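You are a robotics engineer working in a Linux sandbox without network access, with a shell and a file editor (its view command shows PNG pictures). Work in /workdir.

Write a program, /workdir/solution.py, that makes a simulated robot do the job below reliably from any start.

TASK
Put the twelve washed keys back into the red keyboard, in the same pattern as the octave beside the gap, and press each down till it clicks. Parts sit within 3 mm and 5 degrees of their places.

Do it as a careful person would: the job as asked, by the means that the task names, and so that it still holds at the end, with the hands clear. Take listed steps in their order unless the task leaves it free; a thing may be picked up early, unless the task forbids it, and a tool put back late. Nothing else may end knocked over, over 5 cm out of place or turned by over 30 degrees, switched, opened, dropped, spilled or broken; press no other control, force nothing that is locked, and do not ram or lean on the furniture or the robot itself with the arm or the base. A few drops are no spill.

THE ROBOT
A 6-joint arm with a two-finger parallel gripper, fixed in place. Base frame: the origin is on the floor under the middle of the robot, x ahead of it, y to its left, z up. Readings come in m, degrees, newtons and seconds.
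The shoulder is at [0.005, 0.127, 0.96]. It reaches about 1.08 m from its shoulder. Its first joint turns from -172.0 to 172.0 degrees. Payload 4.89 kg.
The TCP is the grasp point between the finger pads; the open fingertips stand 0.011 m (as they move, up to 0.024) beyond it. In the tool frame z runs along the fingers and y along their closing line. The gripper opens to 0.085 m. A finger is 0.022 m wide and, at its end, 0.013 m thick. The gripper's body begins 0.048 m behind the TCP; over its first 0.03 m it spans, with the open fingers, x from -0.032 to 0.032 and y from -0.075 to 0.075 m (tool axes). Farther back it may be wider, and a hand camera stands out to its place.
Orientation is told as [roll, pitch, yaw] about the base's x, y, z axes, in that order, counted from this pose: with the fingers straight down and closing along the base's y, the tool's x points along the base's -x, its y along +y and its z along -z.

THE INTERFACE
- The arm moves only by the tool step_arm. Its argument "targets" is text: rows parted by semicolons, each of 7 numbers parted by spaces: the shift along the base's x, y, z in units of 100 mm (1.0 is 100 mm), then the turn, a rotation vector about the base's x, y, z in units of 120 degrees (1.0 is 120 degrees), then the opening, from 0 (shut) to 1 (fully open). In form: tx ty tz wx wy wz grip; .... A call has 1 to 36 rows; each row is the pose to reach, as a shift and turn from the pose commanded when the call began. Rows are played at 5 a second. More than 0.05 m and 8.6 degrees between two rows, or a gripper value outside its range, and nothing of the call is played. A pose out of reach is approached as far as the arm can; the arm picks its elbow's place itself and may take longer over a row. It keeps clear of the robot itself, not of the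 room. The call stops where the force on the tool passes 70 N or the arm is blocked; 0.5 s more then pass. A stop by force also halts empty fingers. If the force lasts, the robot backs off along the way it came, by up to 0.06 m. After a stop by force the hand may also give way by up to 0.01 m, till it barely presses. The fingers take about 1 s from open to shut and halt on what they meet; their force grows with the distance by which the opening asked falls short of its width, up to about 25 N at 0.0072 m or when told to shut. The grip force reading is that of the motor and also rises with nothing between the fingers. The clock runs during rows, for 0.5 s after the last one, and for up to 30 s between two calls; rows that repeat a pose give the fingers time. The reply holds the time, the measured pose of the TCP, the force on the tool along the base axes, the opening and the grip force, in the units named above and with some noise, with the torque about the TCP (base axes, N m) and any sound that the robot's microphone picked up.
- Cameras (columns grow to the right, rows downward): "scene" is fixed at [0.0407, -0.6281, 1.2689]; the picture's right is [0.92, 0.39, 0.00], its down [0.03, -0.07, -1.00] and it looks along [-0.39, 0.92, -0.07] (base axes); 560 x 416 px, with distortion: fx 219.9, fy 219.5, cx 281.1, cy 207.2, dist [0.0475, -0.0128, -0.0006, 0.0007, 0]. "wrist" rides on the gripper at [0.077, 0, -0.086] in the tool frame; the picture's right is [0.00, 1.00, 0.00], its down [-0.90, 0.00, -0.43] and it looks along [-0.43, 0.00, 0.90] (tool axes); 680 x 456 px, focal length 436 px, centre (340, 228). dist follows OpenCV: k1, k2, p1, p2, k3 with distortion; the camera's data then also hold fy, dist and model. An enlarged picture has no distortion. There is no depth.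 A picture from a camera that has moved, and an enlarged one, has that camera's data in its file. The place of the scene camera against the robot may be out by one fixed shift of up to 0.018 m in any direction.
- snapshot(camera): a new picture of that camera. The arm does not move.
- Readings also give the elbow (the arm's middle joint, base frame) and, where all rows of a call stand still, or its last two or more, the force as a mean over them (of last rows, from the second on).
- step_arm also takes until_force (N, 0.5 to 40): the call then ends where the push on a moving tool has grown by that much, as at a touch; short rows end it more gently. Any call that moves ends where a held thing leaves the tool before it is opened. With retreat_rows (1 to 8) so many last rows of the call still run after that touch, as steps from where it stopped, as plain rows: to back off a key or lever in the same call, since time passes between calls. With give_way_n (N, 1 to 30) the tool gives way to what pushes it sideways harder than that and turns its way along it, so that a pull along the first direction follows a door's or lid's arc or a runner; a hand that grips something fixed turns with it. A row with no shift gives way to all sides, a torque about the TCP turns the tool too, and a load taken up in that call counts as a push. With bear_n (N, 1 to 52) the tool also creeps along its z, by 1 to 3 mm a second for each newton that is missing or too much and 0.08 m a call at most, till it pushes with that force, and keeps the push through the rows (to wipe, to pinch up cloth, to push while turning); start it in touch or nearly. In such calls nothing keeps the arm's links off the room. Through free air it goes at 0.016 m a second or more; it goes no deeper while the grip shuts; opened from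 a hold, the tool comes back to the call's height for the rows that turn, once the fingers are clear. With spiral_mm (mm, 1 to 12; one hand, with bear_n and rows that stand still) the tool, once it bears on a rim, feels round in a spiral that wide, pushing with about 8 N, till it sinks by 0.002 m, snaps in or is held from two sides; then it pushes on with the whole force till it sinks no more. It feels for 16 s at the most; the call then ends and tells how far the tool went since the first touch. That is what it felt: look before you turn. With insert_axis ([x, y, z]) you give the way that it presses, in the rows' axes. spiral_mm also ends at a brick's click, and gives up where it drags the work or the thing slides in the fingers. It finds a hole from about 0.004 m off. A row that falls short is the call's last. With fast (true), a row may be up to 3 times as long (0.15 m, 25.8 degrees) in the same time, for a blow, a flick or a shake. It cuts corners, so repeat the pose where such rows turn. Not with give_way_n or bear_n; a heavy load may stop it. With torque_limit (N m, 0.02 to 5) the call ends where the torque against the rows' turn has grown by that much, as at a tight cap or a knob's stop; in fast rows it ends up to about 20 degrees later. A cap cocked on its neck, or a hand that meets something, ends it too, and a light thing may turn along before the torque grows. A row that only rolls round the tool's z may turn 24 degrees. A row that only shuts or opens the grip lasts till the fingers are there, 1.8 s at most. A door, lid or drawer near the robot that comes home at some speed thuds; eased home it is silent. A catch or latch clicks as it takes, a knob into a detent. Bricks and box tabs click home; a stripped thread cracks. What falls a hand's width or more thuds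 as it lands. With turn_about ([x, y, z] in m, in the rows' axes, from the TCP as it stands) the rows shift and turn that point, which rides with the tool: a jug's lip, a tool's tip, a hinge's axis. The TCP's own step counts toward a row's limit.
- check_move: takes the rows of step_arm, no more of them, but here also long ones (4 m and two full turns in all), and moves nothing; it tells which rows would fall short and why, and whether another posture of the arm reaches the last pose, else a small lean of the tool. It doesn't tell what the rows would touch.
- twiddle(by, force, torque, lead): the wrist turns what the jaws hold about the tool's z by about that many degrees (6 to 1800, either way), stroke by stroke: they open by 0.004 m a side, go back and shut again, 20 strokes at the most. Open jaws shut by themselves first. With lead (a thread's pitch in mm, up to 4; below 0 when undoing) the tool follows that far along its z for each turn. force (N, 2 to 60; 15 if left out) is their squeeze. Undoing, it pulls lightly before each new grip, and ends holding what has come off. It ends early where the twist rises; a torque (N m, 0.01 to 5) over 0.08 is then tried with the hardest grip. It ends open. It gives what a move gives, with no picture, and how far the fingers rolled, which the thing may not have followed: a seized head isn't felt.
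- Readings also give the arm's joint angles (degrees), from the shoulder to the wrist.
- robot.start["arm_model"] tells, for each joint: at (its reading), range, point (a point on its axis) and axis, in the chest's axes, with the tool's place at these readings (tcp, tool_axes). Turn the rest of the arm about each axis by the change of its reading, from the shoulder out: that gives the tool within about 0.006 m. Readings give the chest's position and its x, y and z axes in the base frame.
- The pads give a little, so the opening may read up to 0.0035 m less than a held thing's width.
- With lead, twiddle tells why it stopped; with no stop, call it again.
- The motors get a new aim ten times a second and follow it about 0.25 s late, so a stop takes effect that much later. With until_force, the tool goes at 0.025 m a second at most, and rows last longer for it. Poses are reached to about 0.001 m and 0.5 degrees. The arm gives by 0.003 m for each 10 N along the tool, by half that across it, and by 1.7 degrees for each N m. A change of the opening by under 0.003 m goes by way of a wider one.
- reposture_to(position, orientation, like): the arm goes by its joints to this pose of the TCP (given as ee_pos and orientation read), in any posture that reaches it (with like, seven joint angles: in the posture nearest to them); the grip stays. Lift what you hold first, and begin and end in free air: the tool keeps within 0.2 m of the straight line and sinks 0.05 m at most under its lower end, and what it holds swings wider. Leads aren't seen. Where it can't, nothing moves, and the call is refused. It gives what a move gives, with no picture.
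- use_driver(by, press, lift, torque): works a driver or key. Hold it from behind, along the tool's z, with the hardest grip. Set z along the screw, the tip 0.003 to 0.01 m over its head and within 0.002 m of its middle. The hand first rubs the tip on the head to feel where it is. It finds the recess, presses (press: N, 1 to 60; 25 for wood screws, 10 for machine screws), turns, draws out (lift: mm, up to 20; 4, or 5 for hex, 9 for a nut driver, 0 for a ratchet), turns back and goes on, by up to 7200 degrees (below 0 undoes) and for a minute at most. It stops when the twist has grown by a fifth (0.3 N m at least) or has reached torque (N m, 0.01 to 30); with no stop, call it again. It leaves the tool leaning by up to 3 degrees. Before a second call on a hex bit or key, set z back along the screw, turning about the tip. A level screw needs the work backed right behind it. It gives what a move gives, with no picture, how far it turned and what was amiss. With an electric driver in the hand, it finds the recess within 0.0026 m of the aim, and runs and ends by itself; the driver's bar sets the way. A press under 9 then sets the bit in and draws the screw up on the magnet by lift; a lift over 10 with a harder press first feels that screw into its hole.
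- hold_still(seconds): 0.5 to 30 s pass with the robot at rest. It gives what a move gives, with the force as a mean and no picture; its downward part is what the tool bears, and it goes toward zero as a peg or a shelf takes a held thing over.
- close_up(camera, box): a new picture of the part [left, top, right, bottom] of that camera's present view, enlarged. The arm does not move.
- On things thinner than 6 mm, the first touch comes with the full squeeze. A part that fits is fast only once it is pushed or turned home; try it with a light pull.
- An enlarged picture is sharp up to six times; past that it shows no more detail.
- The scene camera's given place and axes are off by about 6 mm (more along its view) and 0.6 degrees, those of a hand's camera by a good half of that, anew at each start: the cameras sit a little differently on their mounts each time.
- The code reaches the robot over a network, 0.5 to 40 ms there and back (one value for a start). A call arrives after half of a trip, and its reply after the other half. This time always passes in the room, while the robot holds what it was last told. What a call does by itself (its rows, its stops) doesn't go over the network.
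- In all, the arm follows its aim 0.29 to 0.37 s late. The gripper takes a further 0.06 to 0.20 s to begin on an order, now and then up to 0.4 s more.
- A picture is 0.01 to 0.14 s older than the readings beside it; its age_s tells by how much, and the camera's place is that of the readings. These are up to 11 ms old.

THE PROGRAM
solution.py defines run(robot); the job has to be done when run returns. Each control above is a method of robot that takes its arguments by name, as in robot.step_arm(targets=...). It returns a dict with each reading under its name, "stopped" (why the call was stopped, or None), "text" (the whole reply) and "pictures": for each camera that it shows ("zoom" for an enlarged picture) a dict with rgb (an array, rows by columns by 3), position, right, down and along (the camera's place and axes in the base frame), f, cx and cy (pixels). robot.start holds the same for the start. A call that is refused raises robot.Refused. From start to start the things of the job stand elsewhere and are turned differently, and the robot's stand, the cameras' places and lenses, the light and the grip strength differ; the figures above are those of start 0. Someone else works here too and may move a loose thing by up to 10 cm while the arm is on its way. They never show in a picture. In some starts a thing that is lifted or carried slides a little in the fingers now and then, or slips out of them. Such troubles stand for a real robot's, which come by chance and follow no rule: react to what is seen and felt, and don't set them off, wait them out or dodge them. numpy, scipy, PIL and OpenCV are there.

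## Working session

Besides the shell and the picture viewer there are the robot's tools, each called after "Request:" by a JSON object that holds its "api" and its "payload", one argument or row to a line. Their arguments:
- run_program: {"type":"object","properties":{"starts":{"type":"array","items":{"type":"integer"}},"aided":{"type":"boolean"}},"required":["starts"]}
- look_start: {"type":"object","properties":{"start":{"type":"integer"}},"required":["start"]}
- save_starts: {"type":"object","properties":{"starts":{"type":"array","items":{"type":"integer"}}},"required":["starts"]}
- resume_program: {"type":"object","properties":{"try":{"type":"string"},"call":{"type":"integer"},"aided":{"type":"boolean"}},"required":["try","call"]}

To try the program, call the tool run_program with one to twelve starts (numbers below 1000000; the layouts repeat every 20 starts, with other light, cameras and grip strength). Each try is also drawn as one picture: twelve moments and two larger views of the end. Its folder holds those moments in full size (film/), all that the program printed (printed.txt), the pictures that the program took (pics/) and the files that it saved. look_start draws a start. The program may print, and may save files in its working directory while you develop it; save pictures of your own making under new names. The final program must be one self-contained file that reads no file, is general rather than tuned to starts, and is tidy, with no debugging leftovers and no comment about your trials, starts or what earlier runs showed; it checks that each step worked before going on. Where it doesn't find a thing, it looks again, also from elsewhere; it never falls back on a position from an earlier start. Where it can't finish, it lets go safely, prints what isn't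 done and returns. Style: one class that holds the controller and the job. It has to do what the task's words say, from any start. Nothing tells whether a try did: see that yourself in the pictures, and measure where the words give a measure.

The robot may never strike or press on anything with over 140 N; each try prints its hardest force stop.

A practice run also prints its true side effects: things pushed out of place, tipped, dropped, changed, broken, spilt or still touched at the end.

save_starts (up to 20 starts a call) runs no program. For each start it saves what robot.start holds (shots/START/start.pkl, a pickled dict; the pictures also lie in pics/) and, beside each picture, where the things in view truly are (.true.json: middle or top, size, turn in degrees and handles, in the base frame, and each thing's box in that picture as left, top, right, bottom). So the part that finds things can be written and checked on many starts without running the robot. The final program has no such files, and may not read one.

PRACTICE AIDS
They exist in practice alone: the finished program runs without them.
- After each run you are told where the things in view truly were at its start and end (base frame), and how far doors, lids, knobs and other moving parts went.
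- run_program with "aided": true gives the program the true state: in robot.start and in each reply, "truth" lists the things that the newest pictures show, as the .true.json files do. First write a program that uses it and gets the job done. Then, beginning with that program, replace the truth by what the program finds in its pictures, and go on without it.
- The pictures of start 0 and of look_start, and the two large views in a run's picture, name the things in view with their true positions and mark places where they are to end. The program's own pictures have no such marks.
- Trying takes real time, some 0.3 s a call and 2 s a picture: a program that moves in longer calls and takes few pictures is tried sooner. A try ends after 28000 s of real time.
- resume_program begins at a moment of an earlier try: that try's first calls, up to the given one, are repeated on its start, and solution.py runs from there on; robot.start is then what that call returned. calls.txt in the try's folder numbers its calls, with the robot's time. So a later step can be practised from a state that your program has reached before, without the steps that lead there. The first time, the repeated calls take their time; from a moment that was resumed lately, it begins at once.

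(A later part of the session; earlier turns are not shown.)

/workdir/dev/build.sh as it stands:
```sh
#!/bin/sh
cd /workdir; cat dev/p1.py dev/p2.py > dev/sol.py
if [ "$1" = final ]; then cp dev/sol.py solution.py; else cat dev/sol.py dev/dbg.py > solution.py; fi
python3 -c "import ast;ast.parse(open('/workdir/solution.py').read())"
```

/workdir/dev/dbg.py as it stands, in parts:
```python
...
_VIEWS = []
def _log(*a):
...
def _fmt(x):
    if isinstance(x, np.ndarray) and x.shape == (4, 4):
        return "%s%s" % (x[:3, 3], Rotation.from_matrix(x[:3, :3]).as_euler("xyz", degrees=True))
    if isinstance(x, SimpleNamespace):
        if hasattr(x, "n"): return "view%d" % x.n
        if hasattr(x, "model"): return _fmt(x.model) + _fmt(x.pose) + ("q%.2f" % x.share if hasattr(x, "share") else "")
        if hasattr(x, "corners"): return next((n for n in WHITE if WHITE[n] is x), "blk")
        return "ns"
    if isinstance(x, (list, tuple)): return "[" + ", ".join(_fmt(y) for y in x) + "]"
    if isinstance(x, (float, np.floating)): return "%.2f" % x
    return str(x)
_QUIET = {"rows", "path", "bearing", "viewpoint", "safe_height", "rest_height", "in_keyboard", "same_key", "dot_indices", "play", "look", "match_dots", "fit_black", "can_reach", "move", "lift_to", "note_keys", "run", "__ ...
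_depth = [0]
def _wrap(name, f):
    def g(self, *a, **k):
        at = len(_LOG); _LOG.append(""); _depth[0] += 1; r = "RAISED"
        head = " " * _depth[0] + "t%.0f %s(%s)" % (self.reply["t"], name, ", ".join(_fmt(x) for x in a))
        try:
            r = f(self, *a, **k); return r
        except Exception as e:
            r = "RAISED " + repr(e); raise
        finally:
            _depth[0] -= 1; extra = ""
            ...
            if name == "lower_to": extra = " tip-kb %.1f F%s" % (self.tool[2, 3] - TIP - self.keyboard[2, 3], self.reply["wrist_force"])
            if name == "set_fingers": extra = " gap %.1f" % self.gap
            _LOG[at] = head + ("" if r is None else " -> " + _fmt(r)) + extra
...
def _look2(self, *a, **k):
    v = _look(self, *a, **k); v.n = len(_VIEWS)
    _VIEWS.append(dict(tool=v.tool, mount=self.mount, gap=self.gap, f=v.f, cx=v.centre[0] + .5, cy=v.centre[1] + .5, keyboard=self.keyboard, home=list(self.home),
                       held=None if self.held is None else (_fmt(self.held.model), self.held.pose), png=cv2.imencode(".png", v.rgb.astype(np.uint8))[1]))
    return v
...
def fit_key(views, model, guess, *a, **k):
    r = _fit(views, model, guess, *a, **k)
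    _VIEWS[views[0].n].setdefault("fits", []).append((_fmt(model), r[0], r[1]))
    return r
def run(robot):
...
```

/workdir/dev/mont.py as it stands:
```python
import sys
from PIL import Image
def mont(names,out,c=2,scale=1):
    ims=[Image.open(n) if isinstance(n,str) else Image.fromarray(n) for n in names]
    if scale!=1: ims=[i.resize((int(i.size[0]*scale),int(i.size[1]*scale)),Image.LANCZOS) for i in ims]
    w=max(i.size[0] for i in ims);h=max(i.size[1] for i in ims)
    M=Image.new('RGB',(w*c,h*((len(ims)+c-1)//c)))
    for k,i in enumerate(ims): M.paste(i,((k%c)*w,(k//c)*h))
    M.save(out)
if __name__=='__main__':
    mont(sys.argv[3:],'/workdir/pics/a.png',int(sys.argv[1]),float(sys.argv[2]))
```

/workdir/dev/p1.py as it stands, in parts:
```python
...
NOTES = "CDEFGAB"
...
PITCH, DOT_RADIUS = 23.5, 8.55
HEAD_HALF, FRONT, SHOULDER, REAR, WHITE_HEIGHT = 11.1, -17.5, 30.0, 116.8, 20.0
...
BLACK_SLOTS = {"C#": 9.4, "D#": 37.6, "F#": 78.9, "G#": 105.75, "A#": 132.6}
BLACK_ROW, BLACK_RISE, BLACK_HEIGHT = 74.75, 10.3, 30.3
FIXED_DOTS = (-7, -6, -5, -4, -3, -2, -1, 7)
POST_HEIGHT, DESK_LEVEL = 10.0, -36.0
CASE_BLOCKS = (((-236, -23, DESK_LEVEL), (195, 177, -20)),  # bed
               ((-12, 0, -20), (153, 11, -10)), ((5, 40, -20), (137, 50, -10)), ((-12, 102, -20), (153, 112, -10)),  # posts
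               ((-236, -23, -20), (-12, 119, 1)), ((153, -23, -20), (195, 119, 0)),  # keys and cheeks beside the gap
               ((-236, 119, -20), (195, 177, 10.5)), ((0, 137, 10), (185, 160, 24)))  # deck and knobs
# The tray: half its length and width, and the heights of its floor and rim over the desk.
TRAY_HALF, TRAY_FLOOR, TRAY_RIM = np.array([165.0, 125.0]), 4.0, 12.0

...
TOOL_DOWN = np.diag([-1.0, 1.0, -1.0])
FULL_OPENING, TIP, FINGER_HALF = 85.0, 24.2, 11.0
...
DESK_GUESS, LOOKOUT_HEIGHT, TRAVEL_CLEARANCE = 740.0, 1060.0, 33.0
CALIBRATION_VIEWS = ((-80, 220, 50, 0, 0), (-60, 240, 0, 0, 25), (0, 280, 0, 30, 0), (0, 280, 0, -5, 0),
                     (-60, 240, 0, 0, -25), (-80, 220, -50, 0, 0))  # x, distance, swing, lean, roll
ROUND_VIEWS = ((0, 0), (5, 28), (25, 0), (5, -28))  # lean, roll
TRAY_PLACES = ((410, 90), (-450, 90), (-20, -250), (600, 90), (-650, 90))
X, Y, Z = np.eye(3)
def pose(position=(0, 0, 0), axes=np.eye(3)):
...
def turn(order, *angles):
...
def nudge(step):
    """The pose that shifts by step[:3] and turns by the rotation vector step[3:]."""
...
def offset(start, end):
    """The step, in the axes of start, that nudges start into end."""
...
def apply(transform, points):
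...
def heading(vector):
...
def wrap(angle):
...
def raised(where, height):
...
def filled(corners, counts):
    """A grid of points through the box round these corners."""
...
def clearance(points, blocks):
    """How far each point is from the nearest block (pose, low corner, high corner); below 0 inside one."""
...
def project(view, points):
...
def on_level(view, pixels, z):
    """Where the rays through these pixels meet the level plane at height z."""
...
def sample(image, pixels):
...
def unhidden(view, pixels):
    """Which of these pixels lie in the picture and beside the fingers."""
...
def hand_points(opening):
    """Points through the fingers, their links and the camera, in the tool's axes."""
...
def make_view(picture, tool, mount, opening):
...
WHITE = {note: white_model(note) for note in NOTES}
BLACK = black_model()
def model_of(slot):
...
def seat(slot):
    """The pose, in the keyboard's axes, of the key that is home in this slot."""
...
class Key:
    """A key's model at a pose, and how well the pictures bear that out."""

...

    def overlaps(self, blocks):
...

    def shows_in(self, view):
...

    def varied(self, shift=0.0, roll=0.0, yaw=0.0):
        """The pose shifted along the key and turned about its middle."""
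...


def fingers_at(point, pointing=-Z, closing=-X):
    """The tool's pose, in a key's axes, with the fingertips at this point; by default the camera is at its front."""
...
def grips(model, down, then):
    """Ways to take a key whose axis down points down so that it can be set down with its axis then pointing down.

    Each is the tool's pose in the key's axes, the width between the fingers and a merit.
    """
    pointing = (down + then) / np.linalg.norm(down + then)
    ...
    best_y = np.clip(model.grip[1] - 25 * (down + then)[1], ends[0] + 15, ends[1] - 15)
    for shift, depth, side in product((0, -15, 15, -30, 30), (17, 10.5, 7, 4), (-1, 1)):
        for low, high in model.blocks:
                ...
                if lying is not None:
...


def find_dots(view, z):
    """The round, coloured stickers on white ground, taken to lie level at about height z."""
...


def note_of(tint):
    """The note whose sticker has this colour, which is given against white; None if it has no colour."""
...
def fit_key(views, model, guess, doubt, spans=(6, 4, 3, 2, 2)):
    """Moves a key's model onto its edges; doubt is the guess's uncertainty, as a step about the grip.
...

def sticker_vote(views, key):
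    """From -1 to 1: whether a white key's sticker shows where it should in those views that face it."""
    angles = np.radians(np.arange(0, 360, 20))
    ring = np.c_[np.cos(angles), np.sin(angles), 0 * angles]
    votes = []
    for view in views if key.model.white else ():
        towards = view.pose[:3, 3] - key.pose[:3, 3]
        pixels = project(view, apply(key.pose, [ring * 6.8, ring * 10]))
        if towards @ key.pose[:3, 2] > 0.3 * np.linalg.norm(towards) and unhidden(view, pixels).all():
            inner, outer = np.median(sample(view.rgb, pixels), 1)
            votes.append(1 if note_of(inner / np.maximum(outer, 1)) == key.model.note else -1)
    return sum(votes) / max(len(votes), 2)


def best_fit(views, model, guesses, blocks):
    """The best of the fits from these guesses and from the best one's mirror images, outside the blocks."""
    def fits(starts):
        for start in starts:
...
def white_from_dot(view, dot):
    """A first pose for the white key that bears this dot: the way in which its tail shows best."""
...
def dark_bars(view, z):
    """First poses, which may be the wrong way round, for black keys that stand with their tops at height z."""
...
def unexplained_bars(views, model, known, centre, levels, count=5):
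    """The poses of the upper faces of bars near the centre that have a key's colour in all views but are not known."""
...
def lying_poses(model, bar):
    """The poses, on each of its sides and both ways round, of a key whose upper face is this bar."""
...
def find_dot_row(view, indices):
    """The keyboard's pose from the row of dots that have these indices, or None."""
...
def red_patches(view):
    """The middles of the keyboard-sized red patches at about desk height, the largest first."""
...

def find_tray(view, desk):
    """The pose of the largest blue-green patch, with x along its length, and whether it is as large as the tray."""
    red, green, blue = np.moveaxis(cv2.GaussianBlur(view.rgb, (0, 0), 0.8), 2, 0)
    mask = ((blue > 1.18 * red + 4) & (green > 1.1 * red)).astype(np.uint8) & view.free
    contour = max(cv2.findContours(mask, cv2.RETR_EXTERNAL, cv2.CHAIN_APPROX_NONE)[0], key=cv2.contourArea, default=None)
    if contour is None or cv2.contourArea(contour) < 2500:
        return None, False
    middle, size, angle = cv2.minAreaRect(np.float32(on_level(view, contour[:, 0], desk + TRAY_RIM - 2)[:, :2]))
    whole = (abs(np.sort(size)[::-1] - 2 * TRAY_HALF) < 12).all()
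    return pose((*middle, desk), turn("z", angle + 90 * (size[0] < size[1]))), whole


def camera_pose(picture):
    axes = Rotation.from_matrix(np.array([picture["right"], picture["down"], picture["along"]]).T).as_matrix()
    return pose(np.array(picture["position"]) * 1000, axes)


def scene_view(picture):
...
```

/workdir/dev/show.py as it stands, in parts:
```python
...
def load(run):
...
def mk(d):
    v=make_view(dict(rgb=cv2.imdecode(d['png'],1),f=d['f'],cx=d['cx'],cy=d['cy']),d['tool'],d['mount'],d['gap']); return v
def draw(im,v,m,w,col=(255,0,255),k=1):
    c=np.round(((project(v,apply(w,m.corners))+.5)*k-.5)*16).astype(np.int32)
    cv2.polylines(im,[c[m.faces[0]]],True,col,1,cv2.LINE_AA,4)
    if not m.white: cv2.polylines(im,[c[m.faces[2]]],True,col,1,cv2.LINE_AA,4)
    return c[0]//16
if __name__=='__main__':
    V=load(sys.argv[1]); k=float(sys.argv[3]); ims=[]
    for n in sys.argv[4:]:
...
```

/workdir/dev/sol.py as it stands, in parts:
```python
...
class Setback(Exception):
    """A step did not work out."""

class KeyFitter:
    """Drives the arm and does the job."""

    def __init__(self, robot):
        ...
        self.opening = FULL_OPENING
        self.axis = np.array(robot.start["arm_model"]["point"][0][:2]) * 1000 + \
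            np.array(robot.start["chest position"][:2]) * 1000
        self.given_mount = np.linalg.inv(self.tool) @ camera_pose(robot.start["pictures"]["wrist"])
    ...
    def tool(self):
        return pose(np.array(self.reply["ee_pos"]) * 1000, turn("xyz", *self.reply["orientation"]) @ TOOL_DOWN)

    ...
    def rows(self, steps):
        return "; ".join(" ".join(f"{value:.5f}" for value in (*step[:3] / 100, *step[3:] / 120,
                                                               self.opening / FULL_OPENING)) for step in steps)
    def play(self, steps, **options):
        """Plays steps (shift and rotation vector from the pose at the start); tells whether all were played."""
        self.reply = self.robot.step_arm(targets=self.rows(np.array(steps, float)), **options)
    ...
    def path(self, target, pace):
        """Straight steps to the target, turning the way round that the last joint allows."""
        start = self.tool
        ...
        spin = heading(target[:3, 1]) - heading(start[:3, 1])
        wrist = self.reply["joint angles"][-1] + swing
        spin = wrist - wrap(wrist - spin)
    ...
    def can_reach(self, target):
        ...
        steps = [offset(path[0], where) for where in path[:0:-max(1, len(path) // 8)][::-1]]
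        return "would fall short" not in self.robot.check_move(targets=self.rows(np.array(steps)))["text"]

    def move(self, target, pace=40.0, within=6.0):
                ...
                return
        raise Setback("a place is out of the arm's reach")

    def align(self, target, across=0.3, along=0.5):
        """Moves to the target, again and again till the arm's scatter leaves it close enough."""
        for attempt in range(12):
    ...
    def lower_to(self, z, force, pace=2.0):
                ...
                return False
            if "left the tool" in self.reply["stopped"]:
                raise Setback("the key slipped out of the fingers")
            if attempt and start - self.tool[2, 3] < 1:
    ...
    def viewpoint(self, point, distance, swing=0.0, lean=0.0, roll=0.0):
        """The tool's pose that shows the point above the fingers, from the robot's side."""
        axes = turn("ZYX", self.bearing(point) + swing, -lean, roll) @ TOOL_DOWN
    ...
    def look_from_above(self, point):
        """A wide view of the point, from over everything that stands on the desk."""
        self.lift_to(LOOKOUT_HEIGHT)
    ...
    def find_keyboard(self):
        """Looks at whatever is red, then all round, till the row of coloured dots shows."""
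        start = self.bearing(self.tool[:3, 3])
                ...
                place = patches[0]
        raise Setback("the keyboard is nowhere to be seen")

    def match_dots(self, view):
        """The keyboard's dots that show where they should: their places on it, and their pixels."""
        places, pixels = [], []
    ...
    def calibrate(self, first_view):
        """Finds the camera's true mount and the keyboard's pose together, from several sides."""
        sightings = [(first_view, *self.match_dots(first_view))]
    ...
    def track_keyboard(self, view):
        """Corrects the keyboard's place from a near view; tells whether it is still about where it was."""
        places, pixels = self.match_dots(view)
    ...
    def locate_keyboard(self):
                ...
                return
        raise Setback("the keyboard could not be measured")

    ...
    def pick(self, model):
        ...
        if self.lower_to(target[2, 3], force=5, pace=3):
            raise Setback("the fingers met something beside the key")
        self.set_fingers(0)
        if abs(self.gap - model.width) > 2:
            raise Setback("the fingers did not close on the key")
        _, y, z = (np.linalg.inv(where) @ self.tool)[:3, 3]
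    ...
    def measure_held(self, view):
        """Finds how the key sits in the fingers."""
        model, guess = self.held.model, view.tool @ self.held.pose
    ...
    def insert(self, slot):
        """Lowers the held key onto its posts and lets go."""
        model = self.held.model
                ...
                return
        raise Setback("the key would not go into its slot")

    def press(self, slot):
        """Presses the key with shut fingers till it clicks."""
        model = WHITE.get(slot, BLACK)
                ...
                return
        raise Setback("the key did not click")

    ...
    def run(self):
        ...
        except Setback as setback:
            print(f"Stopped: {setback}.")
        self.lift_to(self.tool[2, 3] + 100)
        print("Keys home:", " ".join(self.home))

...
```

```bash
cd /workdir/dev; python3 - <<'E'
s=open('p1.py').read()
old=s[s.index('def find_tray'):s.index('def camera_pose')]
new='''def find_tray(view, desk):
    """The pose of the largest blue-green patch, with x along its length, and whether it is the whole tray."""
    red, green, blue = np.moveaxis(cv2.GaussianBlur(view.rgb, (0, 0), 0.8), 2, 0)
    where = None
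    for ratio in (1.3, 1.18, 1.08):
        mask = ((blue > ratio * red + 4) & (green > 1.08 * red)).astype(np.uint8) & view.free
        contours = cv2.findContours(mask, cv2.RETR_EXTERNAL, cv2.CHAIN_APPROX_NONE)[0]
        contour = max(contours, key=cv2.contourArea, default=None)
        if contour is not None and cv2.contourArea(contour) > 2500:
            middle, size, angle = cv2.minAreaRect(np.float32(on_level(view, contour[:, 0], desk + TRAY_RIM - 2)[:, :2]))
            where = pose((*middle, desk), turn("z", angle + 90 * (size[0] < size[1])))
            if (abs(np.sort(size)[::-1] - 2 * TRAY_HALF) < 7).all():
                return where, True
    return where, False


'''
s=s.replace(old,new).replace("np.array([165.0, 125.0])","np.array([164.5, 124.3])")
open('p1.py','w').write(s)
E
cat > p2.py <<'E'


class Setback(Exception):
    """A step did not work out."""


class KeyFitter:
    """Drives the arm and does the job."""

    def __init__(self, robot):
        self.robot, self.reply = robot, robot.start
        self.opening = 0.0
        self.axis = np.add(robot.start["arm_model"]["point"][0], robot.start["chest position"])[:2] * 1000
        self.given_mount = np.linalg.inv(self.tool) @ camera_pose(robot.start["pictures"]["wrist"])
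        self.mount = self.given_mount
        self.keyboard = self.tray = None
        self.held = None  # the key in the fingers, in the tool's axes
        self.loose = []  # the keys known to lie about
        self.home = []  # the slots whose keys have clicked
        self.clicked = False

    # The arm.

    @property
    def tool(self):
        return pose(np.array(self.reply["ee_pos"]) * 1000, turn("xyz", *self.reply["orientation"]) @ TOOL_DOWN)

    @property
    def gap(self):
        return self.reply["opening"] * 1000

    def bearing(self, point):
        return heading(point[:2] - self.axis)

    def rows(self, steps):
        return "; ".join(" ".join(f"{value:.5f}" for value in (*step[:3] / 100, *step[3:] / 120, self.opening / FULL_OPENING))
                         for step in np.array(steps, float))

    def play(self, steps, **options):
        """Plays steps (shift and rotation vector from the pose at the start); tells whether all were played."""
        self.reply = self.robot.step_arm(targets=self.rows(steps), **options)
        self.clicked |= any(word in str(self.reply.get("heard")) for word in ("snap", "click"))
        if self.held and (self.gap < 5 or "left the tool" in str(self.reply["stopped"])):
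            self.held = None
            raise Setback("the key slipped out of the fingers")
        return not self.reply["stopped"]

    def path(self, target, pace):
        """Straight steps to the target, turning the way round that the last joint allows."""
        start = self.tool
        swing = wrap(self.bearing(target[:3, 3]) - self.bearing(start[:3, 3]))
        spin = heading(target[:3, 1]) - heading(start[:3, 1])
        wrist = self.reply["joint angles"][-1] + swing
        spin = wrist - wrap(wrist - spin)
        lean = Rotation.from_matrix(turn("z", -spin) @ target[:3, :3] @ start[:3, :3].T).as_rotvec(degrees=True)
        shift = target[:3, 3] - start[:3, 3]
        count = int(max(np.linalg.norm(shift) / pace, (abs(spin) + np.linalg.norm(lean)) / 8)) + 1
        return [pose(s * shift, turn("z", s * spin) @ Rotation.from_rotvec(s * lean, degrees=True).as_matrix())
                for s in np.arange(count + 1) / count]

    def can_reach(self, target):
        path = self.path(target, 120)
        steps = [offset(path[0], where) for where in path[:0:-max(1, len(path) // 8)][::-1]]
        return "would fall short" not in self.robot.check_move(targets=self.rows(steps))["text"]

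    def awkward(self, tool):
        """Whether at this pose the hand leans away from the robot, or its last joint is near its end."""
        bearing = self.bearing(tool[:3, 3])
        limit = 170 if tool[2, 2] < -0.95 else 135
        return (turn("z", -bearing) @ tool[:3, 2])[0] < -0.3 or abs(wrap(bearing + 90 - heading(tool[:3, 1]))) > limit

    def move(self, target, pace=40.0):
        for _ in range(4):
            path = self.path(target, pace)
            for first in range(0, len(path) - 1, 20):
                start = path[first]
                steps = [np.r_[where[:3, 3] - start[:3, 3], offset(np.eye(4), where @ np.linalg.inv(start))[3:]]
                         for where in path[first + 1:first + 21]]
                if not self.play(steps + steps[-1:] * 3):
                    raise Setback(f"the arm was stopped ({self.reply['stopped']})")
            miss = offset(self.tool, target)
            if np.linalg.norm(miss[:3]) < 6 and np.linalg.norm(miss[3:]) < 2:
                return
        raise Setback("a place is out of the arm's reach")

    def align(self, target, across, along):
        """Moves to the target, again and again till the arm's scatter leaves it close enough."""
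        for attempt in range(12):
            self.move(raised(target, attempt % 2))
            miss = offset(target, raised(self.tool, target[2, 3] - self.tool[2, 3]))
            if (abs(miss) / (1 + attempt / 12) < (along, across, along, 0.4, 0.4, 0.4)).all():
                return

    def lift_to(self, z, up=Z):
        """Rises to this height, unless the tool is that high already."""
        for _ in range(3):
            rise = z - self.tool[2, 3]
            if rise < 1.5:
                return
            if not self.play(np.linspace(0, np.r_[up / up[2] * rise, 0, 0, 0], int(rise / 20) + 2)[1:]):
                raise Setback(f"the arm was stopped ({self.reply['stopped']})")

    def lower_to(self, z, force, pace=2.0, up=Z):
        """Sinks to this height or to a touch, which is felt twice to be sure of it; tells whether it touched."""
        touched = False
        for _ in range(6):
            start = self.tool[2, 3]
            if start < z + 0.8:
                return False
            steps = np.linspace(0, np.r_[up / up[2] * (z - start), 0, 0, 0], min(int((start - z) / pace) + 2, 35))[1:]
            touched, again = not self.play([*steps, steps[-1]], until_force=force), touched
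            if touched and again and start - self.tool[2, 3] < 1:
                break
        return touched

    def set_fingers(self, opening):
        self.opening = float(np.clip(opening, 0, FULL_OPENING))
        self.play(np.zeros((3, 6)))

    def safe_height(self, target):
        """The height from which the hand and its key clear everything on their way to the target."""
        points = np.vstack([hand_points(self.opening), self.held.corners if self.held else np.zeros(3)])
        hanging = max(-(points @ (step @ self.tool)[2, :3]).min() for step in self.path(target, np.inf))
        return hanging + max([self.keyboard[2, 3] + TRAVEL_CLEARANCE] + [key.corners[:, 2].max() + 12 for key in self.loose])

    def hover(self, target):
        """Goes to the target, or to the safe height over it if that is higher."""
        z = self.safe_height(target)
        self.lift_to(z)
        self.move(raised(target, max(z - target[2, 3], 0)))

    # Looking.

    def look(self):
        picture = self.robot.snapshot(camera="wrist")["pictures"]["wrist"]
        tool = pose(self.tool[:3, 3], camera_pose(picture)[:3, :3] @ self.given_mount[:3, :3].T)
        return make_view(picture, tool, self.mount, self.gap)

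    def viewpoint(self, point, distance, swing=0.0, lean=0.0, roll=0.0):
        """The tool's pose that shows the point above the fingers, from the robot's side."""
        axes = turn("ZYX", self.bearing(point) + swing, -lean, roll) @ TOOL_DOWN
        return pose(point - axes @ apply(self.mount, (0, -0.15 * distance, distance)), axes)

    def look_from(self, point, distance, swing, lean, roll):
        """A list of the view from this viewpoint, or from the nearest in reach, if any."""
        for extra in (0, 15, 30):
            target = self.viewpoint(point, distance, swing, lean + extra, roll)
            if self.can_reach(target):
                self.hover(target)
                return [self.look()]
        return []

    def look_from_above(self, point):
        """A wide view of the point, from over everything that stands on the desk."""
        self.lift_to(LOOKOUT_HEIGHT)
        while abs(swing := wrap(self.bearing(point) - self.bearing(self.tool[:3, 3]))) > 60:
            yaw = self.bearing(self.tool[:3, 3]) + 50 * np.sign(swing)
            self.move(pose((*self.axis, LOOKOUT_HEIGHT), turn("z", yaw)) @ pose((500, 0, 0), TOOL_DOWN))
        for lean in (0, 10, 20, 30, 40):
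            near, far = (self.viewpoint(point, distance, lean=lean) for distance in (0, 1))
            target = self.viewpoint(point, (LOOKOUT_HEIGHT - near[2, 3]) / (far[2, 3] - near[2, 3]), lean=lean)
            if self.can_reach(target):
                self.move(target)
                break
        return self.look()

    # The keyboard and the tray.

    @property
    def desk(self):
        return self.keyboard[2, 3] + DESK_LEVEL

    def dot_indices(self):
        return [*FIXED_DOTS, *(NOTES.index(slot) for slot in self.home if slot in WHITE)]

    def find_keyboard(self):
        """Looks at whatever is red, then all round, till the row of coloured dots shows."""
        start = self.bearing(self.tool[:3, 3])
        places = [self.keyboard[:3, 3]] if self.keyboard is not None else []
        places += red_patches(scene_view(self.robot.snapshot(camera="scene")["pictures"]["scene"]))[:3]
        for yaw in sorted(range(-150, 151, 30), key=lambda yaw: abs(yaw - start)):
            places.append(np.array([*self.axis, DESK_GUESS]) + turn("z", yaw) @ (750, 0, 0))
        for place in places:
            for _ in range(3):
                view = self.look_from_above(place)
                keyboard = find_dot_row(view, self.dot_indices())
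                if keyboard is not None:
                    self.keyboard = keyboard
                    return view
                patches = red_patches(view)
                if not patches or np.linalg.norm(patches[0] - place) < 40:
                    break
                place = patches[0]
        raise Setback("the keyboard is nowhere to be seen")

    def match_dots(self, view):
        """The keyboard's dots that show where they should: their places on it, and their pixels."""
        places, pixels = [], []
        for dot in find_dots(view, self.keyboard[2, 3]):
            place = apply(np.linalg.inv(self.keyboard), dot.point)
            index = round(place[0] / PITCH)
            if index in self.dot_indices() and np.hypot(place[0] - index * PITCH, place[1]) < 10 \
                    and dot.note == NOTES[index % 7] and abs(dot.radius - DOT_RADIUS) < 1:
                places.append((index * PITCH, 0, 0))
                pixels.append(dot.pixel)
        return np.reshape(places, (-1, 3)), np.reshape(pixels, (-1, 2))

    def calibrate(self, first_view):
        """Finds the camera's true mount and the keyboard's pose together, from several sides."""
        views = [first_view]
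        for x, distance, swing, lean, roll in CALIBRATION_VIEWS:
            point = apply(self.keyboard, (x, 0, 0))
            square = wrap(2 * (heading(self.keyboard[:, 1]) - self.bearing(point))) / 2
            views += self.look_from(point, distance, square + swing, lean, roll)
        sightings = [(view, *self.match_dots(view)) for view in views]
        if sum(len(places) >= 4 for _, places, _ in sightings) < 4:
            return False

        def solution(x):
            return self.given_mount @ nudge(x[:6]), self.keyboard @ pose(x[6:9], turn("z", x[9]))

        def misses(x):
            mount, keyboard = solution(x)
            for view in views:
                view.pose = view.tool @ mount
            return np.concatenate([(project(view, apply(keyboard, places)) - pixels).ravel()
                                   for view, places, pixels in sightings] + [x[:3] / 30, x[3:6] / 5])

        fit = least_squares(misses, np.zeros(10), loss="soft_l1", f_scale=0.3)
        if np.percentile(abs(fit.fun), 90) > 0.8:
            return False
        self.mount, self.keyboard = solution(fit.x)
        return True

    def locate_keyboard(self):
        for _ in range(3):
            if self.calibrate(self.find_keyboard()):
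                return
        raise Setback("the keyboard could not be measured")

    def track_keyboard(self, view):
        """Corrects the keyboard's place from a near view; tells whether it is still about where it was."""
        places, pixels = self.match_dots(view)
        if len(places) < 2:
            return False
        shifts = apply(np.linalg.inv(self.keyboard), on_level(view, pixels, self.keyboard[2, 3])) - places
        shift = np.median(shifts, 0)
        self.keyboard = self.keyboard @ pose(shift)
        return np.linalg.norm(shift) < 3 and np.median(abs(shifts - shift)[:, 1]) < 0.5

    def locate_tray(self):
        """Looks round the keyboard till the whole tray shows."""
        for place in sorted((apply(self.keyboard, (x, y, 0)) for x, y in TRAY_PLACES[:2]), key=np.linalg.norm) + \
                [apply(self.keyboard, (x, y, 0)) for x, y in TRAY_PLACES[2:]]:
            for attempt in range(3):
                tray, whole = find_tray(self.look_from_above(place), self.desk)
                if tray is None:
                    break
                if whole or attempt == 2:
                    self.tray = tray
                    return
                place = tray[:3, 3]
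        raise Setback("the tray is nowhere to be seen")

    def fitted_keys(self):
        """The keys that sit in the keyboard."""
        seats = [(slot, 0) for slot in self.home] + [(slot, -7) for slot in (*NOTES, *BLACK_SLOTS)] + [("C", 7), ("B", 1)]
        return [Key(model_of(slot), self.keyboard @ pose((shift * PITCH, 0, 0)) @ seat(slot)) for slot, shift in seats]

    def floors(self):
        return [(self.tray, (-2000, -2000, -99), (2000, 2000, 0)), (self.tray, (*-TRAY_HALF, -99), (*TRAY_HALF, TRAY_FLOOR))]

    def obstacles(self):
        """Blocks for the keyboard, the tray's rim and all known keys."""
        blocks = [(self.keyboard, low, high) for low, high in CASE_BLOCKS]
        for quarter in range(4):
            x, y = np.roll(TRAY_HALF, quarter)
            blocks.append((self.tray @ pose(axes=turn("z", 90 * quarter)), (x - 5, -y, 0), (x, y, TRAY_RIM)))
        return blocks + [block for key in self.fitted_keys() + self.loose for block in key.blocks]

    def on_tray(self, point):
        return (abs(apply(np.linalg.inv(self.tray), point)[:2]) < TRAY_HALF).all()

    # Finding the loose keys.

    def missing(self):
        """The models of the keys that are neither home nor known to lie about."""
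        models = [model_of(slot) for slot in (*NOTES, *BLACK_SLOTS) if slot not in self.home]
        for key in self.loose:
            models.pop([model is key.model for model in models].index(True))
        return models

    def note_key(self, key):
        """Adds a key to the known ones if it is missing and its place is free."""
        if key.score > 0.55 and any(model is key.model for model in self.missing()) and not key.overlaps(self.obstacles()):
            self.loose.append(key)

    def spot_keys(self, view):
        """First guesses at the keys that stand upright on the tray."""
        floor = self.desk + TRAY_FLOOR
        keys = [Key(WHITE[dot.note], white_from_dot(view, dot)) for dot in find_dots(view, floor + WHITE_HEIGHT)
                if self.on_tray(dot.point) and abs(dot.radius - DOT_RADIUS) < 1.2]
        return keys + [Key(BLACK, bar) for bar in dark_bars(view, floor + BLACK_HEIGHT) if self.on_tray(bar[:3, 3])]

    def examine(self, point, distance):
        """Looks at a place from four sides, checks the keys known there and seeks the missing ones."""
        self.opening = 0
        views = [view for lean, roll in ROUND_VIEWS for view in self.look_from(point, distance, 0, lean, roll)]
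        if len(views) < 2:
            return
        for view in views:
            tray, whole = find_tray(view, self.desk)
            self.tray = tray if whole else self.tray
        shown = [key for key in self.loose if sum(key.shows_in(view) for view in views) >= 2]
        self.loose = [key for key in self.loose if key not in shown]
        for guess in shown + [key for view in views for key in self.spot_keys(view)]:
            if any(model is guess.model for model in self.missing()) and not guess.overlaps(self.obstacles()):
                key = best_fit(views, guess.model, [guess.pose], self.obstacles())
                if key.score > 0.7 or guess in shown:
                    self.note_key(key)
        for model in list({model.note: model for model in self.missing()}.values())[:3]:
            bars = unexplained_bars(views, model, self.fitted_keys() + self.loose, point, self.desk + np.arange(12, 80, 6))
            guesses = [where for bar in bars for where in lying_poses(model, bar)]
            self.note_key(best_fit(views, model, guesses, self.obstacles()))

    def search(self):
        """Looks over the tray, the keyboard and the desk round them till a missing key turns up."""
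        count = len(self.missing())
        self.locate_tray()
        middle, slots = self.tray[:3, 3], apply(self.keyboard, (70, 50, DESK_LEVEL))
        places = [middle, (middle + slots) / 2, slots]
        places += [apply(self.tray, (x, y, 0)) for x, y in product((-120, 120), (-110, 110))]
        for place in places:
            self.examine(place + 25 * Z, 360)
            if len(self.missing()) < count:
                return
        raise Setback("a key is nowhere to be seen")

    # Taking and setting down.

    def take(self, key, grip, width):
        """Closes the fingers on a key, with the tool at the pose grip in the key's axes."""
        target = key.pose @ grip
        up = Z - target[2, 1] * target[:3, 1]
        rise = key.corners[:, 2].max() + 4 - apply(target, hand_points(width))[:, 2].min()
        self.opening = width + 8
        above = pose(up / up[2] * rise) @ target
        if np.linalg.norm(offset(self.tool, above)[:3]) > 80 or np.linalg.norm(offset(self.tool, above)[3:]) > 20:
            self.hover(above)
        self.loose.remove(key)
        self.align(above, 0.6, 1.0)
        if self.lower_to(target[2, 3], 5, 3, up) and self.tool[2, 3] > target[2, 3] + 2:
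            raise Setback("the fingers met something beside the key")
        self.set_fingers(0)
        if abs(self.gap - width) > 2.5:
            raise Setback("the fingers did not close on the key")
        self.held = Key(key.model, np.linalg.inv(grip @ pose(offset(target, self.tool)[:3] * (X + Z))))

    def let_go(self):
        self.held = None
        self.set_fingers(self.gap + 6)

    def room_for(self, key, grip, width):
        """How far the open hand stays from everything else when it takes this key, up to a little."""
        others = [block for block in self.obstacles() + self.floors() if block[0] is not key.pose]
        return clearance(apply(key.pose @ grip, hand_points(width + 8)), others).min()

    def best_grip(self, key, then):
        """The best grip that is free both where the key lies and once its axis then points down, or None."""
        choices = []
        for grip, width, merit in grips(key.model, key.down, then):
            reach = (apply(grip, hand_points(width + 8)) @ then).max()
            if reach < (key.model.corners @ then).max() - 1 and not self.awkward(key.pose @ grip):
                room = self.room_for(key, grip, width)
                if room > 0.8:
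                    ease = (key.pose @ grip)[:2, 0] @ (self.axis - key.middle[:2]) > 0
                    choices.append((merit + 2 * min(room, 2) + ease, grip, width))
        for _, grip, width in sorted(choices, key=lambda choice: -choice[0])[:4]:
            if self.can_reach(key.pose @ grip):
                return grip, width
        return None

    @staticmethod
    def next_down(model, down):
        """The axis to turn down next: a key that lies on a wrong side gets upright by way of its foot."""
        return -Z if down[1] or down[2] < 0 else model.foot

    def free_place(self, then):
        """A pose on the tray for the held key, with its axis then down, that leaves room for the next grip."""
        model, obstacles = self.held.model, self.obstacles()
        level = Rotation.align_vectors([-Z], [then])[0].as_matrix()
        standing = pose((0, 0, (model.corners @ then).max()), level) @ pose(then * (then @ model.middle) - model.middle)
        grip = np.linalg.inv(self.held.pose)
        onward = self.next_down(model, then)
        nexts = [fingers_at(model.grip)] if (then == onward).all() else \
            [where for where, _, _ in grips(model, then, onward) if (where[:3, 0] @ model.foot > 0) == (not then[1]) == (model.foot @ Y != 0)][:1]
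        body = np.vstack([filled(block, (3, 9, 3)) for block in model.blocks])
        choices = []
        for x, y, yaw in product(range(-120, 121, 20), range(-80, 81, 20), range(0, 360, 15)):
            where = self.tray @ pose((x, y, TRAY_FLOOR), turn("z", yaw)) @ standing
            if not any(self.awkward(where @ tool) for tool in (grip, *nexts)):
                choices.append((min(clearance(apply(where, body), obstacles).min(), 25) - np.hypot(x, y) / 50, where))
        hands = np.vstack([apply(tool, hand_points(self.gap + 8)) for tool in (grip, *nexts)])
        choices = [(min(room, clearance(apply(where, hands), obstacles).min() + 8), where)
                   for room, where in sorted(choices, key=lambda choice: -choice[0])[:150]]
        for _, where in sorted(choices, key=lambda choice: -choice[0])[:30]:
            if all(self.can_reach(where @ tool) for tool in (grip, *nexts)):
                return where
        raise Setback("the tray has no free place in reach")

    def set_down(self, then):
        """Sets the held key down on the tray with its axis then pointing down."""
        self.lift_to(self.safe_height(self.tool))
        target = self.free_place(then) @ np.linalg.inv(self.held.pose)
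        self.hover(target)
        self.align(raised(target, 16), 1.5, 1.5)
        self.lower_to(target[2, 3] - 4, 3, 1.5)
        key = Key(self.held.model, self.tool @ self.held.pose)
        self.let_go()
        self.loose.append(key)
        return key

    def rearrange(self, key):
        """Brings a key one step nearer to standing upright and free on the tray; tells whether it could."""
        for then in (self.next_down(key.model, key.down), key.down):
            if choice := self.best_grip(key, then):
                self.take(key, *choice)
                self.examine(self.set_down(then).middle, 280)
                return True
        return False

    # Putting a key in.

    def is_ready(self, key):
        """Whether a key stands upright, with room for the grip that puts it in."""
        grip = fingers_at(key.model.grip)
        return key.pose[2, 2] > 0.97 and not self.awkward(key.pose @ grip) and self.room_for(key, grip, key.model.width) > 0.8

    def pick(self, key):
        """Takes an upright key after a near look at it."""
        model, grip = key.model, fingers_at(key.model.grip)
        self.opening = model.width + 8
        self.hover(key.pose @ grip)
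        self.loose.remove(key)
        key = fit_key([self.look()], model, key.pose, (3, 3, .5, .1, .1, 3), (12, 8, 5, 3, 2, 2))
        if key.score < 0.65:
            raise Setback("the key is no longer where it was")
        self.loose.append(key)
        self.take(key, grip, model.width)

    def measure_held(self, view):
        """Finds how the key sits in the fingers."""
        model, guess = self.held.model, view.tool @ self.held.pose
        key = fit_key([view], model, guess, (.3, 4, 4, 5, .2, .3), (12, 8, 5, 3, 2, 2))
        if key.score < 0.5:
            raise Setback("the key sits askew in the fingers")
        if (abs(offset(guess @ pose(model.grip), key.pose @ pose(model.grip))[1:4]) < (1.2, 2, 1.5)).all():
            key = fit_key([view], model, guess, (.3, .5, .03, .03, .03, .3))
        self.held = Key(model, np.linalg.inv(view.tool) @ key.pose)

    def insert(self, slot):
        """Lowers the held key onto its posts and lets go."""
        white = self.held.model.white
        for _ in range(6):
            self.hover(self.keyboard @ seat(slot) @ np.linalg.inv(self.held.pose) @ pose((0 if white else 15, 0, 0)))
            view = self.look()
            self.measure_held(view)
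            if not self.track_keyboard(view):
                raise Setback("the keyboard has moved")
            goal = self.keyboard @ seat(slot) @ np.linalg.inv(self.held.pose)
            self.align(raised(goal, WHITE_HEIGHT + BLACK_RISE + 3), 0.3, 0.5)
            self.lower_to(self.keyboard[2, 3] + TIP + 0.7, 4)
            if self.tool[2, 3] - goal[2, 3] < POST_HEIGHT + 4:
                self.let_go()
                return
        raise Setback("the key would not go into its slot")

    def press(self, slot):
        """Presses the key with shut fingers till it clicks."""
        model = model_of(slot)
        x = model.grip[0] + {"C": 2, "F": 2, "E": -2, "B": -2}.get(slot, 0)
        for y, force in ((0, 12), (-25, 15), (25, 15), (0, 25)):
            top = self.keyboard @ seat(slot) @ fingers_at((x, model.grip[1] + y, 0))
            self.lift_to(top[2, 3] + POST_HEIGHT + 7)
            self.set_fingers(0)
            self.move(raised(top, POST_HEIGHT + 5))
            self.lower_to(top[2, 3] - force / 1.6, force, pace=1.5)
            if self.clicked:
                self.home.append(slot)
                return
        raise Setback("the key did not click")

    # The job.

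    def next_step(self, slots):
        """Puts a key into one of these slots, or does what has to come first."""
        pairs = [(slot, key) for slot in slots for key in sorted(self.loose, key=lambda key: np.linalg.norm(key.middle - self.keyboard[:3, 3]))
                 if key.model is model_of(slot)]
        self.clicked = False
        for slot, key in pairs:
            if (abs(offset(self.keyboard @ seat(slot), key.pose)) < (1.5, 2, POST_HEIGHT + 2, 6, 5, 1.5)).all():
                self.opening = 0
                self.hover(key.pose @ fingers_at(key.model.grip))
                self.loose.remove(key)
                return self.press(slot)
        in_way = [key for key in self.loose if clearance(key.spine - 40 * Z, [(self.keyboard, (-236, -23, -99), (195, 177, 99))]).min() < 0]
        for slot, key in pairs:
            if self.is_ready(key) and all(other is key for other in in_way):
                self.pick(key)
                self.insert(slot)
                return self.press(slot)
        for key in in_way + [key for _, key in pairs]:
            if self.rearrange(key):
                return
        if pairs:
            raise Setback("no key can be taken")
        self.search()

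    def recover(self):
        """Frees the hand and looks afresh at the place where it is."""
        point = apply(self.tool, TIP * Z) * (X + Y) + (self.desk + 25) * Z
        if self.held:
            self.set_down(Key(self.held.model, self.tool @ self.held.pose).down)
        elif 3 < self.gap and self.opening < self.gap:
            self.let_go()
        self.lift_to(self.safe_height(self.tool))
        self.examine(point, 320)

    def fill(self, slots):
        """Fills these slots, and recovers from setbacks on the way."""
        step = self.next_step
        setbacks = 0
        for _ in range(60):
            todo = [slot for slot in slots if slot not in self.home]
            if not todo or setbacks > 10:
                return
            try:
                if step is None:
                    self.recover()
                else:
                    step(todo)
                step = self.next_step
            except Setback as setback:
                print(f"Setback: {setback}.")
                setbacks, step = setbacks + 1, None

    def run(self):
        try:
            self.locate_keyboard()
            self.search()
            self.fill(NOTES)
            self.fill(BLACK_SLOTS)
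        except Setback as setback:
            print(f"Stopped: {setback}.")
        self.lift_to(self.tool[2, 3] + 100)
        print("Keys home:", " ".join(self.home))


def run(robot):
    KeyFitter(robot).run()
E
```

```text
(no output)
```

```bash
cd /workdir/dev; python3 - <<'E'
def sub(s,a,b):
    assert s.count(a)==1,(s.count(a),a); return s.replace(a,b)
def between(s,a,b,new):
    i=s.index(a); j=s.index(b,i); return s[:i]+new+s[j:]
s=open('p1.py').read()
s=between(s,'    for shift, depth, side in product(','def find_dots','''    sides = [side for side in (-closing, closing) if lying is None or np.cross(side, pointing) @ lying < 0.1]
    for shift, depth, side, (low, high) in product((0, -15, 15, -30, 30), (17, 10.5, 7, 4), sides, model.blocks):
        point = (low + high) / 2 * (X + Z) + (best_y + shift) * Y
        if lying is not None:
            point += lying * (depth - (high - low) @ abs(lying) / 2 - FINGER_HALF * abs(pointing[1]))
        if low[1] + FINGER_HALF < point[1] < high[1] - FINGER_HALF and (lying is None or depth < (high - low) @ abs(lying)):
            yield fingers_at(point, pointing, side), (high - low) @ closing, 0.3 * depth - 0.06 * abs(shift)


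''')
s=sub(s,'''    Each is the tool's pose in the key's axes, the width between the fingers and a merit.
''','''    Each is the tool's pose in the key's axes, the width between the fingers and a merit. A leaning hand has its
    camera on top while the key lies.
''')
s=between(s,'def sticker_vote','def best_fit','''def sticker_vote(views, key):
    """From -1 to 1: whether a white key's sticker shows on its top, and none on its underside."""
    angles = np.radians(np.arange(0, 360, 20))
    ring = np.c_[np.cos(angles), np.sin(angles), 0 * angles]
    votes = []
    for view in views if key.model.white else ():
        towards = apply(np.linalg.inv(key.pose), view.pose[:3, 3])
        top = towards[2] > 0
        pixels = project(view, apply(key.pose, np.array([ring * 6.8, ring * 10]) - (not top) * WHITE_HEIGHT * Z))
        if abs(towards[2]) > 0.3 * np.linalg.norm(towards) and unhidden(view, pixels).all():
            inner, outer = np.median(sample(view.rgb, pixels), 1)
            note = note_of(inner / np.maximum(outer, 1))
            votes.append((1 if note == key.model.note else -1) if top else -bool(note))
    return sum(votes) / max(len(votes), 2)


''')
s=sub(s,"TRAY_PLACES = ((410, 90), (-450, 90), (-20, -250), (600, 90), (-650, 90))","TRAY_PLACES = ((410, 90), (-450, 90))")
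open('p1.py','w').write(s)

s=open('p2.py').read()
s=between(s,'    def lower_to','    def set_fingers','''    def sink(self, depth, force, pace, up=Z):
        """Sinks by this depth, or till the push has grown by the force; tells whether it was stopped."""
        steps = np.linspace(0, np.r_[-up / up[2] * depth, 0, 0, 0], min(int(depth / pace) + 2, 35))[1:]
        return not self.play([*steps, steps[-1]], until_force=force)

    def lower_to(self, z, force, pace=2.0, up=Z):
        """Sinks to this height or to a touch, which is felt twice to be sure of it."""
        touched = False
        for _ in range(5):
            start = self.tool[2, 3]
            if start < z + 0.8:
                return
            touched, again = self.sink(start - z, force, pace, up), touched
            if touched and again and start - self.tool[2, 3] < 1:
                return

''')
s=sub(s,'''        for extra in (0, 15, 30):
            target = self.viewpoint(point, distance, swing, lean + extra, roll)
''','''        square = wrap(2 * (heading(self.keyboard[:, 1]) - self.bearing(point))) / 2
        for extra in (0, 15, 30):
            target = self.viewpoint(point, distance, (square + swing) * (1 - extra / 45), lean + extra, roll)
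''')
s=sub(s,'''"""A list of the view from this viewpoint, or from the nearest in reach, if any."""''','''"""A list of one view from about this side, counted from square to the keyboard; empty if out of reach."""''')
s=sub(s,'''            point = apply(self.keyboard, (x, 0, 0))
            square = wrap(2 * (heading(self.keyboard[:, 1]) - self.bearing(point))) / 2
            views += self.look_from(point, distance, square + swing, lean, roll)
''','''            views += self.look_from(apply(self.keyboard, (x, 0, 0)), distance, swing, lean, roll)
''')
s=between(s,'''        for place in sorted((apply(self.keyboard, (x, y, 0)) for x, y in TRAY_PLACES[:2])''','            for attempt in range(3):\n                tray','''        beside = sorted((apply(self.keyboard, (x, y, 0)) for x, y in TRAY_PLACES), key=np.linalg.norm)
        around = [np.array([*self.axis, DESK_GUESS]) + turn("z", self.bearing(self.keyboard[:3, 3]) + yaw) @ (600, 0, 0)
                  for yaw in (0, -40, 40, -80, 80)]
        for place in beside + around:
''')
s=between(s,'    def note_key','    def spot_keys','''    def is_new(self, key):
        """Whether a key of this kind is missing and nothing else is known to be in its place."""
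        return any(model is key.model for model in self.missing()) and not key.overlaps(self.obstacles())

    def note_key(self, key, least):
        """Adds a new key to the known ones if its score is high enough and it rests on something."""
        if key.score > least and self.is_new(key):
            if clearance(apply(key.pose, key.model.points), self.obstacles() + self.floors()).min() < 3:
                self.loose.append(key)

''')
s=between(s,'        self.opening = 0\n        views = [view for lean','    def search','''        self.lift_to(self.safe_height(self.tool))
        self.opening = 0
        views = [view for lean, roll in ROUND_VIEWS for view in self.look_from(point, distance, 0, lean, roll)]
        if len(views) < 2:
            return
        tray, whole = find_tray(views[0], self.desk)
        self.tray = tray if whole else self.tray
        shown = [key for key in self.loose if sum(key.shows_in(view) for view in views) >= 2]
        self.loose = [key for key in self.loose if key not in shown]
        for guess in shown + [key for view in views for key in self.spot_keys(view)]:
            if self.is_new(guess):
                self.note_key(best_fit(views, guess.model, [guess.pose], self.obstacles()), 0.55 if guess in shown else 0.7)
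        found = []
        for model in {model.note: model for model in self.missing()}.values():
            bars = unexplained_bars(views, model, self.fitted_keys() + self.loose, point, self.desk + np.arange(12, 80, 6))
            found.append(best_fit(views, model, [where for bar in bars for where in lying_poses(model, bar)], self.obstacles()))
        for key in sorted(found, key=lambda key: -key.score):
            self.note_key(key, 0.55)

''')
s=sub(s,"self.examine(place + 25 * Z, 360)","self.examine(place + 25 * Z, 420 if place is middle else 330)")
s=sub(s,'''        above = pose(up / up[2] * rise) @ target
        if np.linalg.norm(offset(self.tool, above)[:3]) > 80 or np.linalg.norm(offset(self.tool, above)[3:]) > 20:
            self.hover(above)
        self.loose.remove(key)
        self.align(above, 0.6, 1.0)
        if self.lower_to(target[2, 3], 5, 3, up) and self.tool[2, 3] > target[2, 3] + 2:
''','''        self.align(pose(up / up[2] * rise) @ target, 0.6, 1.0)
        self.lower_to(target[2, 3], 5, 3, up)
        if self.tool[2, 3] > target[2, 3] + 2:
''')
s=sub(s,'''"""Closes the fingers on a key, with the tool at the pose grip in the key's axes."""''','''"""Comes down on a key and closes the fingers, with the tool at the pose grip in the key's axes."""''')
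s=between(s,'        nexts = [fingers_at(model.grip)]','        body =','''        tools = grip, fingers_at(model.grip) if (then == onward).all() else next(grips(model, then, onward))[0]
''')
s=s.replace("for tool in (grip, *nexts)","for tool in tools")
s=sub(s,'''        grip = np.linalg.inv(self.held.pose)
        onward = self.next_down(model, then)
''','''        grip, onward = np.linalg.inv(self.held.pose), self.next_down(model, then)
''')
s=sub(s,'''                self.take(key, *choice)
''','''                self.hover(key.pose @ choice[0])
                self.loose.remove(key)
                self.take(key, *choice)
''')
s=sub(s,'''        self.loose.append(key)
        self.take(key, grip, model.width)''','''        self.take(key, grip, model.width)''')
s=sub(s,'''                raise Setback("the keyboard has moved")
''','''                self.set_down(-Z)
                self.lift_to(LOOKOUT_HEIGHT)
                self.locate_keyboard()
                raise Setback("the keyboard had moved")
''')
s=between(s,'    def press','    def recover','''    def press(self, slot, looks_home=False):
        """Presses the key with shut fingers till it clicks, or just once if it looks home already."""
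        model = model_of(slot)
        x = model.grip[0] + {"C": 2, "F": 2, "E": -2, "B": -2}.get(slot, 0)
        for y, force in ((0, 14), (-25, 18), (25, 18), (0, 28)):
            top = self.keyboard @ seat(slot) @ fingers_at((x, model.grip[1] + y, 0))
            self.lift_to(top[2, 3] + POST_HEIGHT + 8)
            self.set_fingers(0)
            self.move(raised(top, POST_HEIGHT + 6))
            self.sink(self.tool[2, 3] - top[2, 3] + force / 1.6, force, 1.5)
            if self.clicked or looks_home:
                self.home.append(slot)
                return
        raise Setback("the key did not click")

    # The job.

    def next_step(self, slots):
        """Puts a key into one of these slots, or does what has to come first."""
        keys = sorted(self.loose, key=lambda key: np.linalg.norm(key.middle - self.keyboard[:3, 3]))
        pairs = [(slot, key) for slot in slots for key in keys if key.model is model_of(slot)]
        self.clicked = False
        for slot, key in pairs:
            miss = abs(offset(self.keyboard @ seat(slot), key.pose))
            if (miss < (1.5, 2, POST_HEIGHT + 2, 6, 5, 1.5)).all():
                self.hover(key.pose @ fingers_at(key.model.grip))
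                self.loose.remove(key)
                return self.press(slot, (miss[2:4] < 1).all())
        in_way = [key for key in keys if self.on_keyboard(key)]
        for slot, key in pairs:
            if self.is_ready(key) and all(other is key for other in in_way):
                self.pick(key)
                self.insert(slot)
                return self.press(slot)
        if not any(self.rearrange(key) for key in in_way + [key for _, key in pairs]):
            if pairs:
                raise Setback("no key can be taken")
            self.search()

''')
s=sub(s,'''    # Finding the loose keys.
''','''    def on_keyboard(self, key):
        low, high = np.array(CASE_BLOCKS[0])[:, :2]
        points = apply(np.linalg.inv(self.keyboard), key.spine)[:, :2]
        return ((low < points) & (points < high)).all(1).any()

    # Finding the loose keys.
''')
s=sub(s,"        self.lift_to(self.safe_height(self.tool))\n        self.examine(point, 320)","        self.examine(point, 330)")
open('p2.py','w').write(s)

s=open('dbg.py').read()
s=sub(s,'''    if isinstance(x, SimpleNamespace):
''','''    if isinstance(x, Key): return _fmt(x.model) + _fmt(x.pose) + "q%.2f" % x.score
    if isinstance(x, SimpleNamespace):
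''')
s=sub(s,'"rest_height", "in_keyboard", "same_key",','"awkward", "obstacles", "floors", "fitted_keys", "on_tray", "on_keyboard", "missing", "is_new", "spot_keys", "room_for", "is_ready", "look_from", "hover", "sink", "note_key", "let_go", "fill", "dot_indices",')
s=sub(s,'''            if name == "set_fingers"''','''            if name == "examine":
                extra = " missing " + "".join(m.note or "#" for m in self.missing()) + " | " + " ".join(_fmt(q) if (q.pose[2, 2] < .995 or not self.on_tray(q.middle) or q.score < .75) else "%s%.2f" % (q.model.note or "#", q.score) for q in self.loose)
                for d in _VIEWS[-4:]: d["fits"] = [(_fmt(q.model), q.pose, q.score) for q in self.loose]
            if name == "press": extra = " tip-kb %.1f" % (self.tool[2, 3] - TIP - self.keyboard[2, 3])
            if name == "set_fingers"''')
s=sub(s,'''    _VIEWS[views[0].n].setdefault("fits", []).append((_fmt(model), r[0], r[1]))
''','''    if len(views) == 1:
        _VIEWS[views[0].n].setdefault("fits", []).append((_fmt(model), r.pose, r.score)); _log(" " * _depth[0], "  fit view%d" % views[0].n, _fmt(r))
''')
s=sub(s,"home=list(self.home),","home=list(self.home), tray=self.tray, loose=[(_fmt(q.model), q.pose) for q in self.loose],")
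open('dbg.py','w').write(s)
s=open('show.py').read()
s=between(s,'def draw(','if __name__','''def draw(im,v,m,w,col=(255,0,255),k=1):
    c=np.round(((project(v,apply(w,m.corners))+.5)*k-.5)*16).astype(np.int32)
    eye=apply(np.linalg.inv(w),v.pose[:3,3])
    for f,n in zip(m.faces,m.normals):
        if n@(eye-m.corners[f].mean(0))>0: cv2.polylines(im,[c[f]],True,col,1,cv2.LINE_AA,4)
    if m.white: cv2.circle(im,tuple(((project(v,w[:3,3])+.5)*k).astype(int)),3,col,-1)
''')
open('show.py','w').write(s)
E
./build.sh; python3 -m pyflakes sol.py; cat > t18.py <<'E'
from show import *
import time
np.set_printoptions(precision=1,suppress=True,linewidth=170)
for r in sys.argv[1:]:
    V=load(r); C=pickle.load(open(glob.glob(f'/workdir/runs/{r}/cases.pkl')[0],'rb'))
    k=KeyFitter.__new__(KeyFitter); k.keyboard=V[9]['keyboard']; k.loose=[]; k.home=[]; k.held=None; k.axis=np.array([60.,0]); k.opening=0
    k.tray=find_tray(mk(V[7]),k.desk)[0]
    k.lift_to=lambda z:None; k.safe_height=lambda t:0; k.can_reach=lambda t:True; k.reply=dict(ee_pos=[0,0,0],orientation=[0,0,0],opening=.013)
    v=mk(V[7])
    for g in k.spot_keys(v):
        if k.is_new(g): k.note_key(max((fit_key([v],g.model,w,(3,3,1,.2,.2,3)) for w in ([g.pose] if g.model.white else [g.pose,g.varied(0,0,180)])),key=lambda q:q.score+.2*(q.pose[:3,1]@k.keyboard[:3,1])),.6)
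    print(r,len(k.loose))
    for c in C:
        m=model_of(c['slot']); vs=[[mk(V[n])] for n in c['views']]+[[]]
        k.look_from=lambda *a:vs.pop(0)
        T=[np.array(t['centre'])*1000 for t in c['truth'] if 'key' in t['name'].split()]
        cen=lambda q:apply(q.pose,(q.model.corners.min(0)+q.model.corners.max(0))/2)
        err=lambda q:min(np.linalg.norm(cen(q)-t) for t in T)
        k.loose=[q for q in k.loose if err(q)<7]; old=[cen(q) for q in k.loose]
        t0=time.time(); k.examine(c['here'],300)
        print(c['slot'],'%.1fs'%(time.time()-t0),'missing',''.join(m.note or '#' for m in k.missing()))
        for q in k.loose:
            if min(np.linalg.norm(cen(q)-o) for o in old)>5:
                t0=time.time(); g=[k.best_grip(q,th) for th in (k.next_down(q.model,q.down),q.down)]
                print('    ',q.model.note,'%.2f'%q.score,cen(q),'err %.1f'%err(q),'up',q.pose[2,:3],'ready',k.is_ready(q),[None if x is None else apply(x[0],TIP*Z) for x in g],'%.1fs'%(time.time()-t0))
E
python3 t18.py 018_start9 018_start3 018_start18
```

```text
Still running in the background as job /tmp/bash_jobs.1000/c47476746cc2 (pid 3117).
python3.13: No module named pyflakes
```

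```bash
cat /tmp/bash_jobs.1000/c47476746cc2/stdout; nproc; uptime; ps aux --sort=-%cpu | head -3
```

```text
2
 11:14:11 up  2:04,  0 users,  load average: 1.00, 0.89, 0.55
USER       PID %CPU %MEM    VSZ   RSS TTY      STAT START   TIME COMMAND
```

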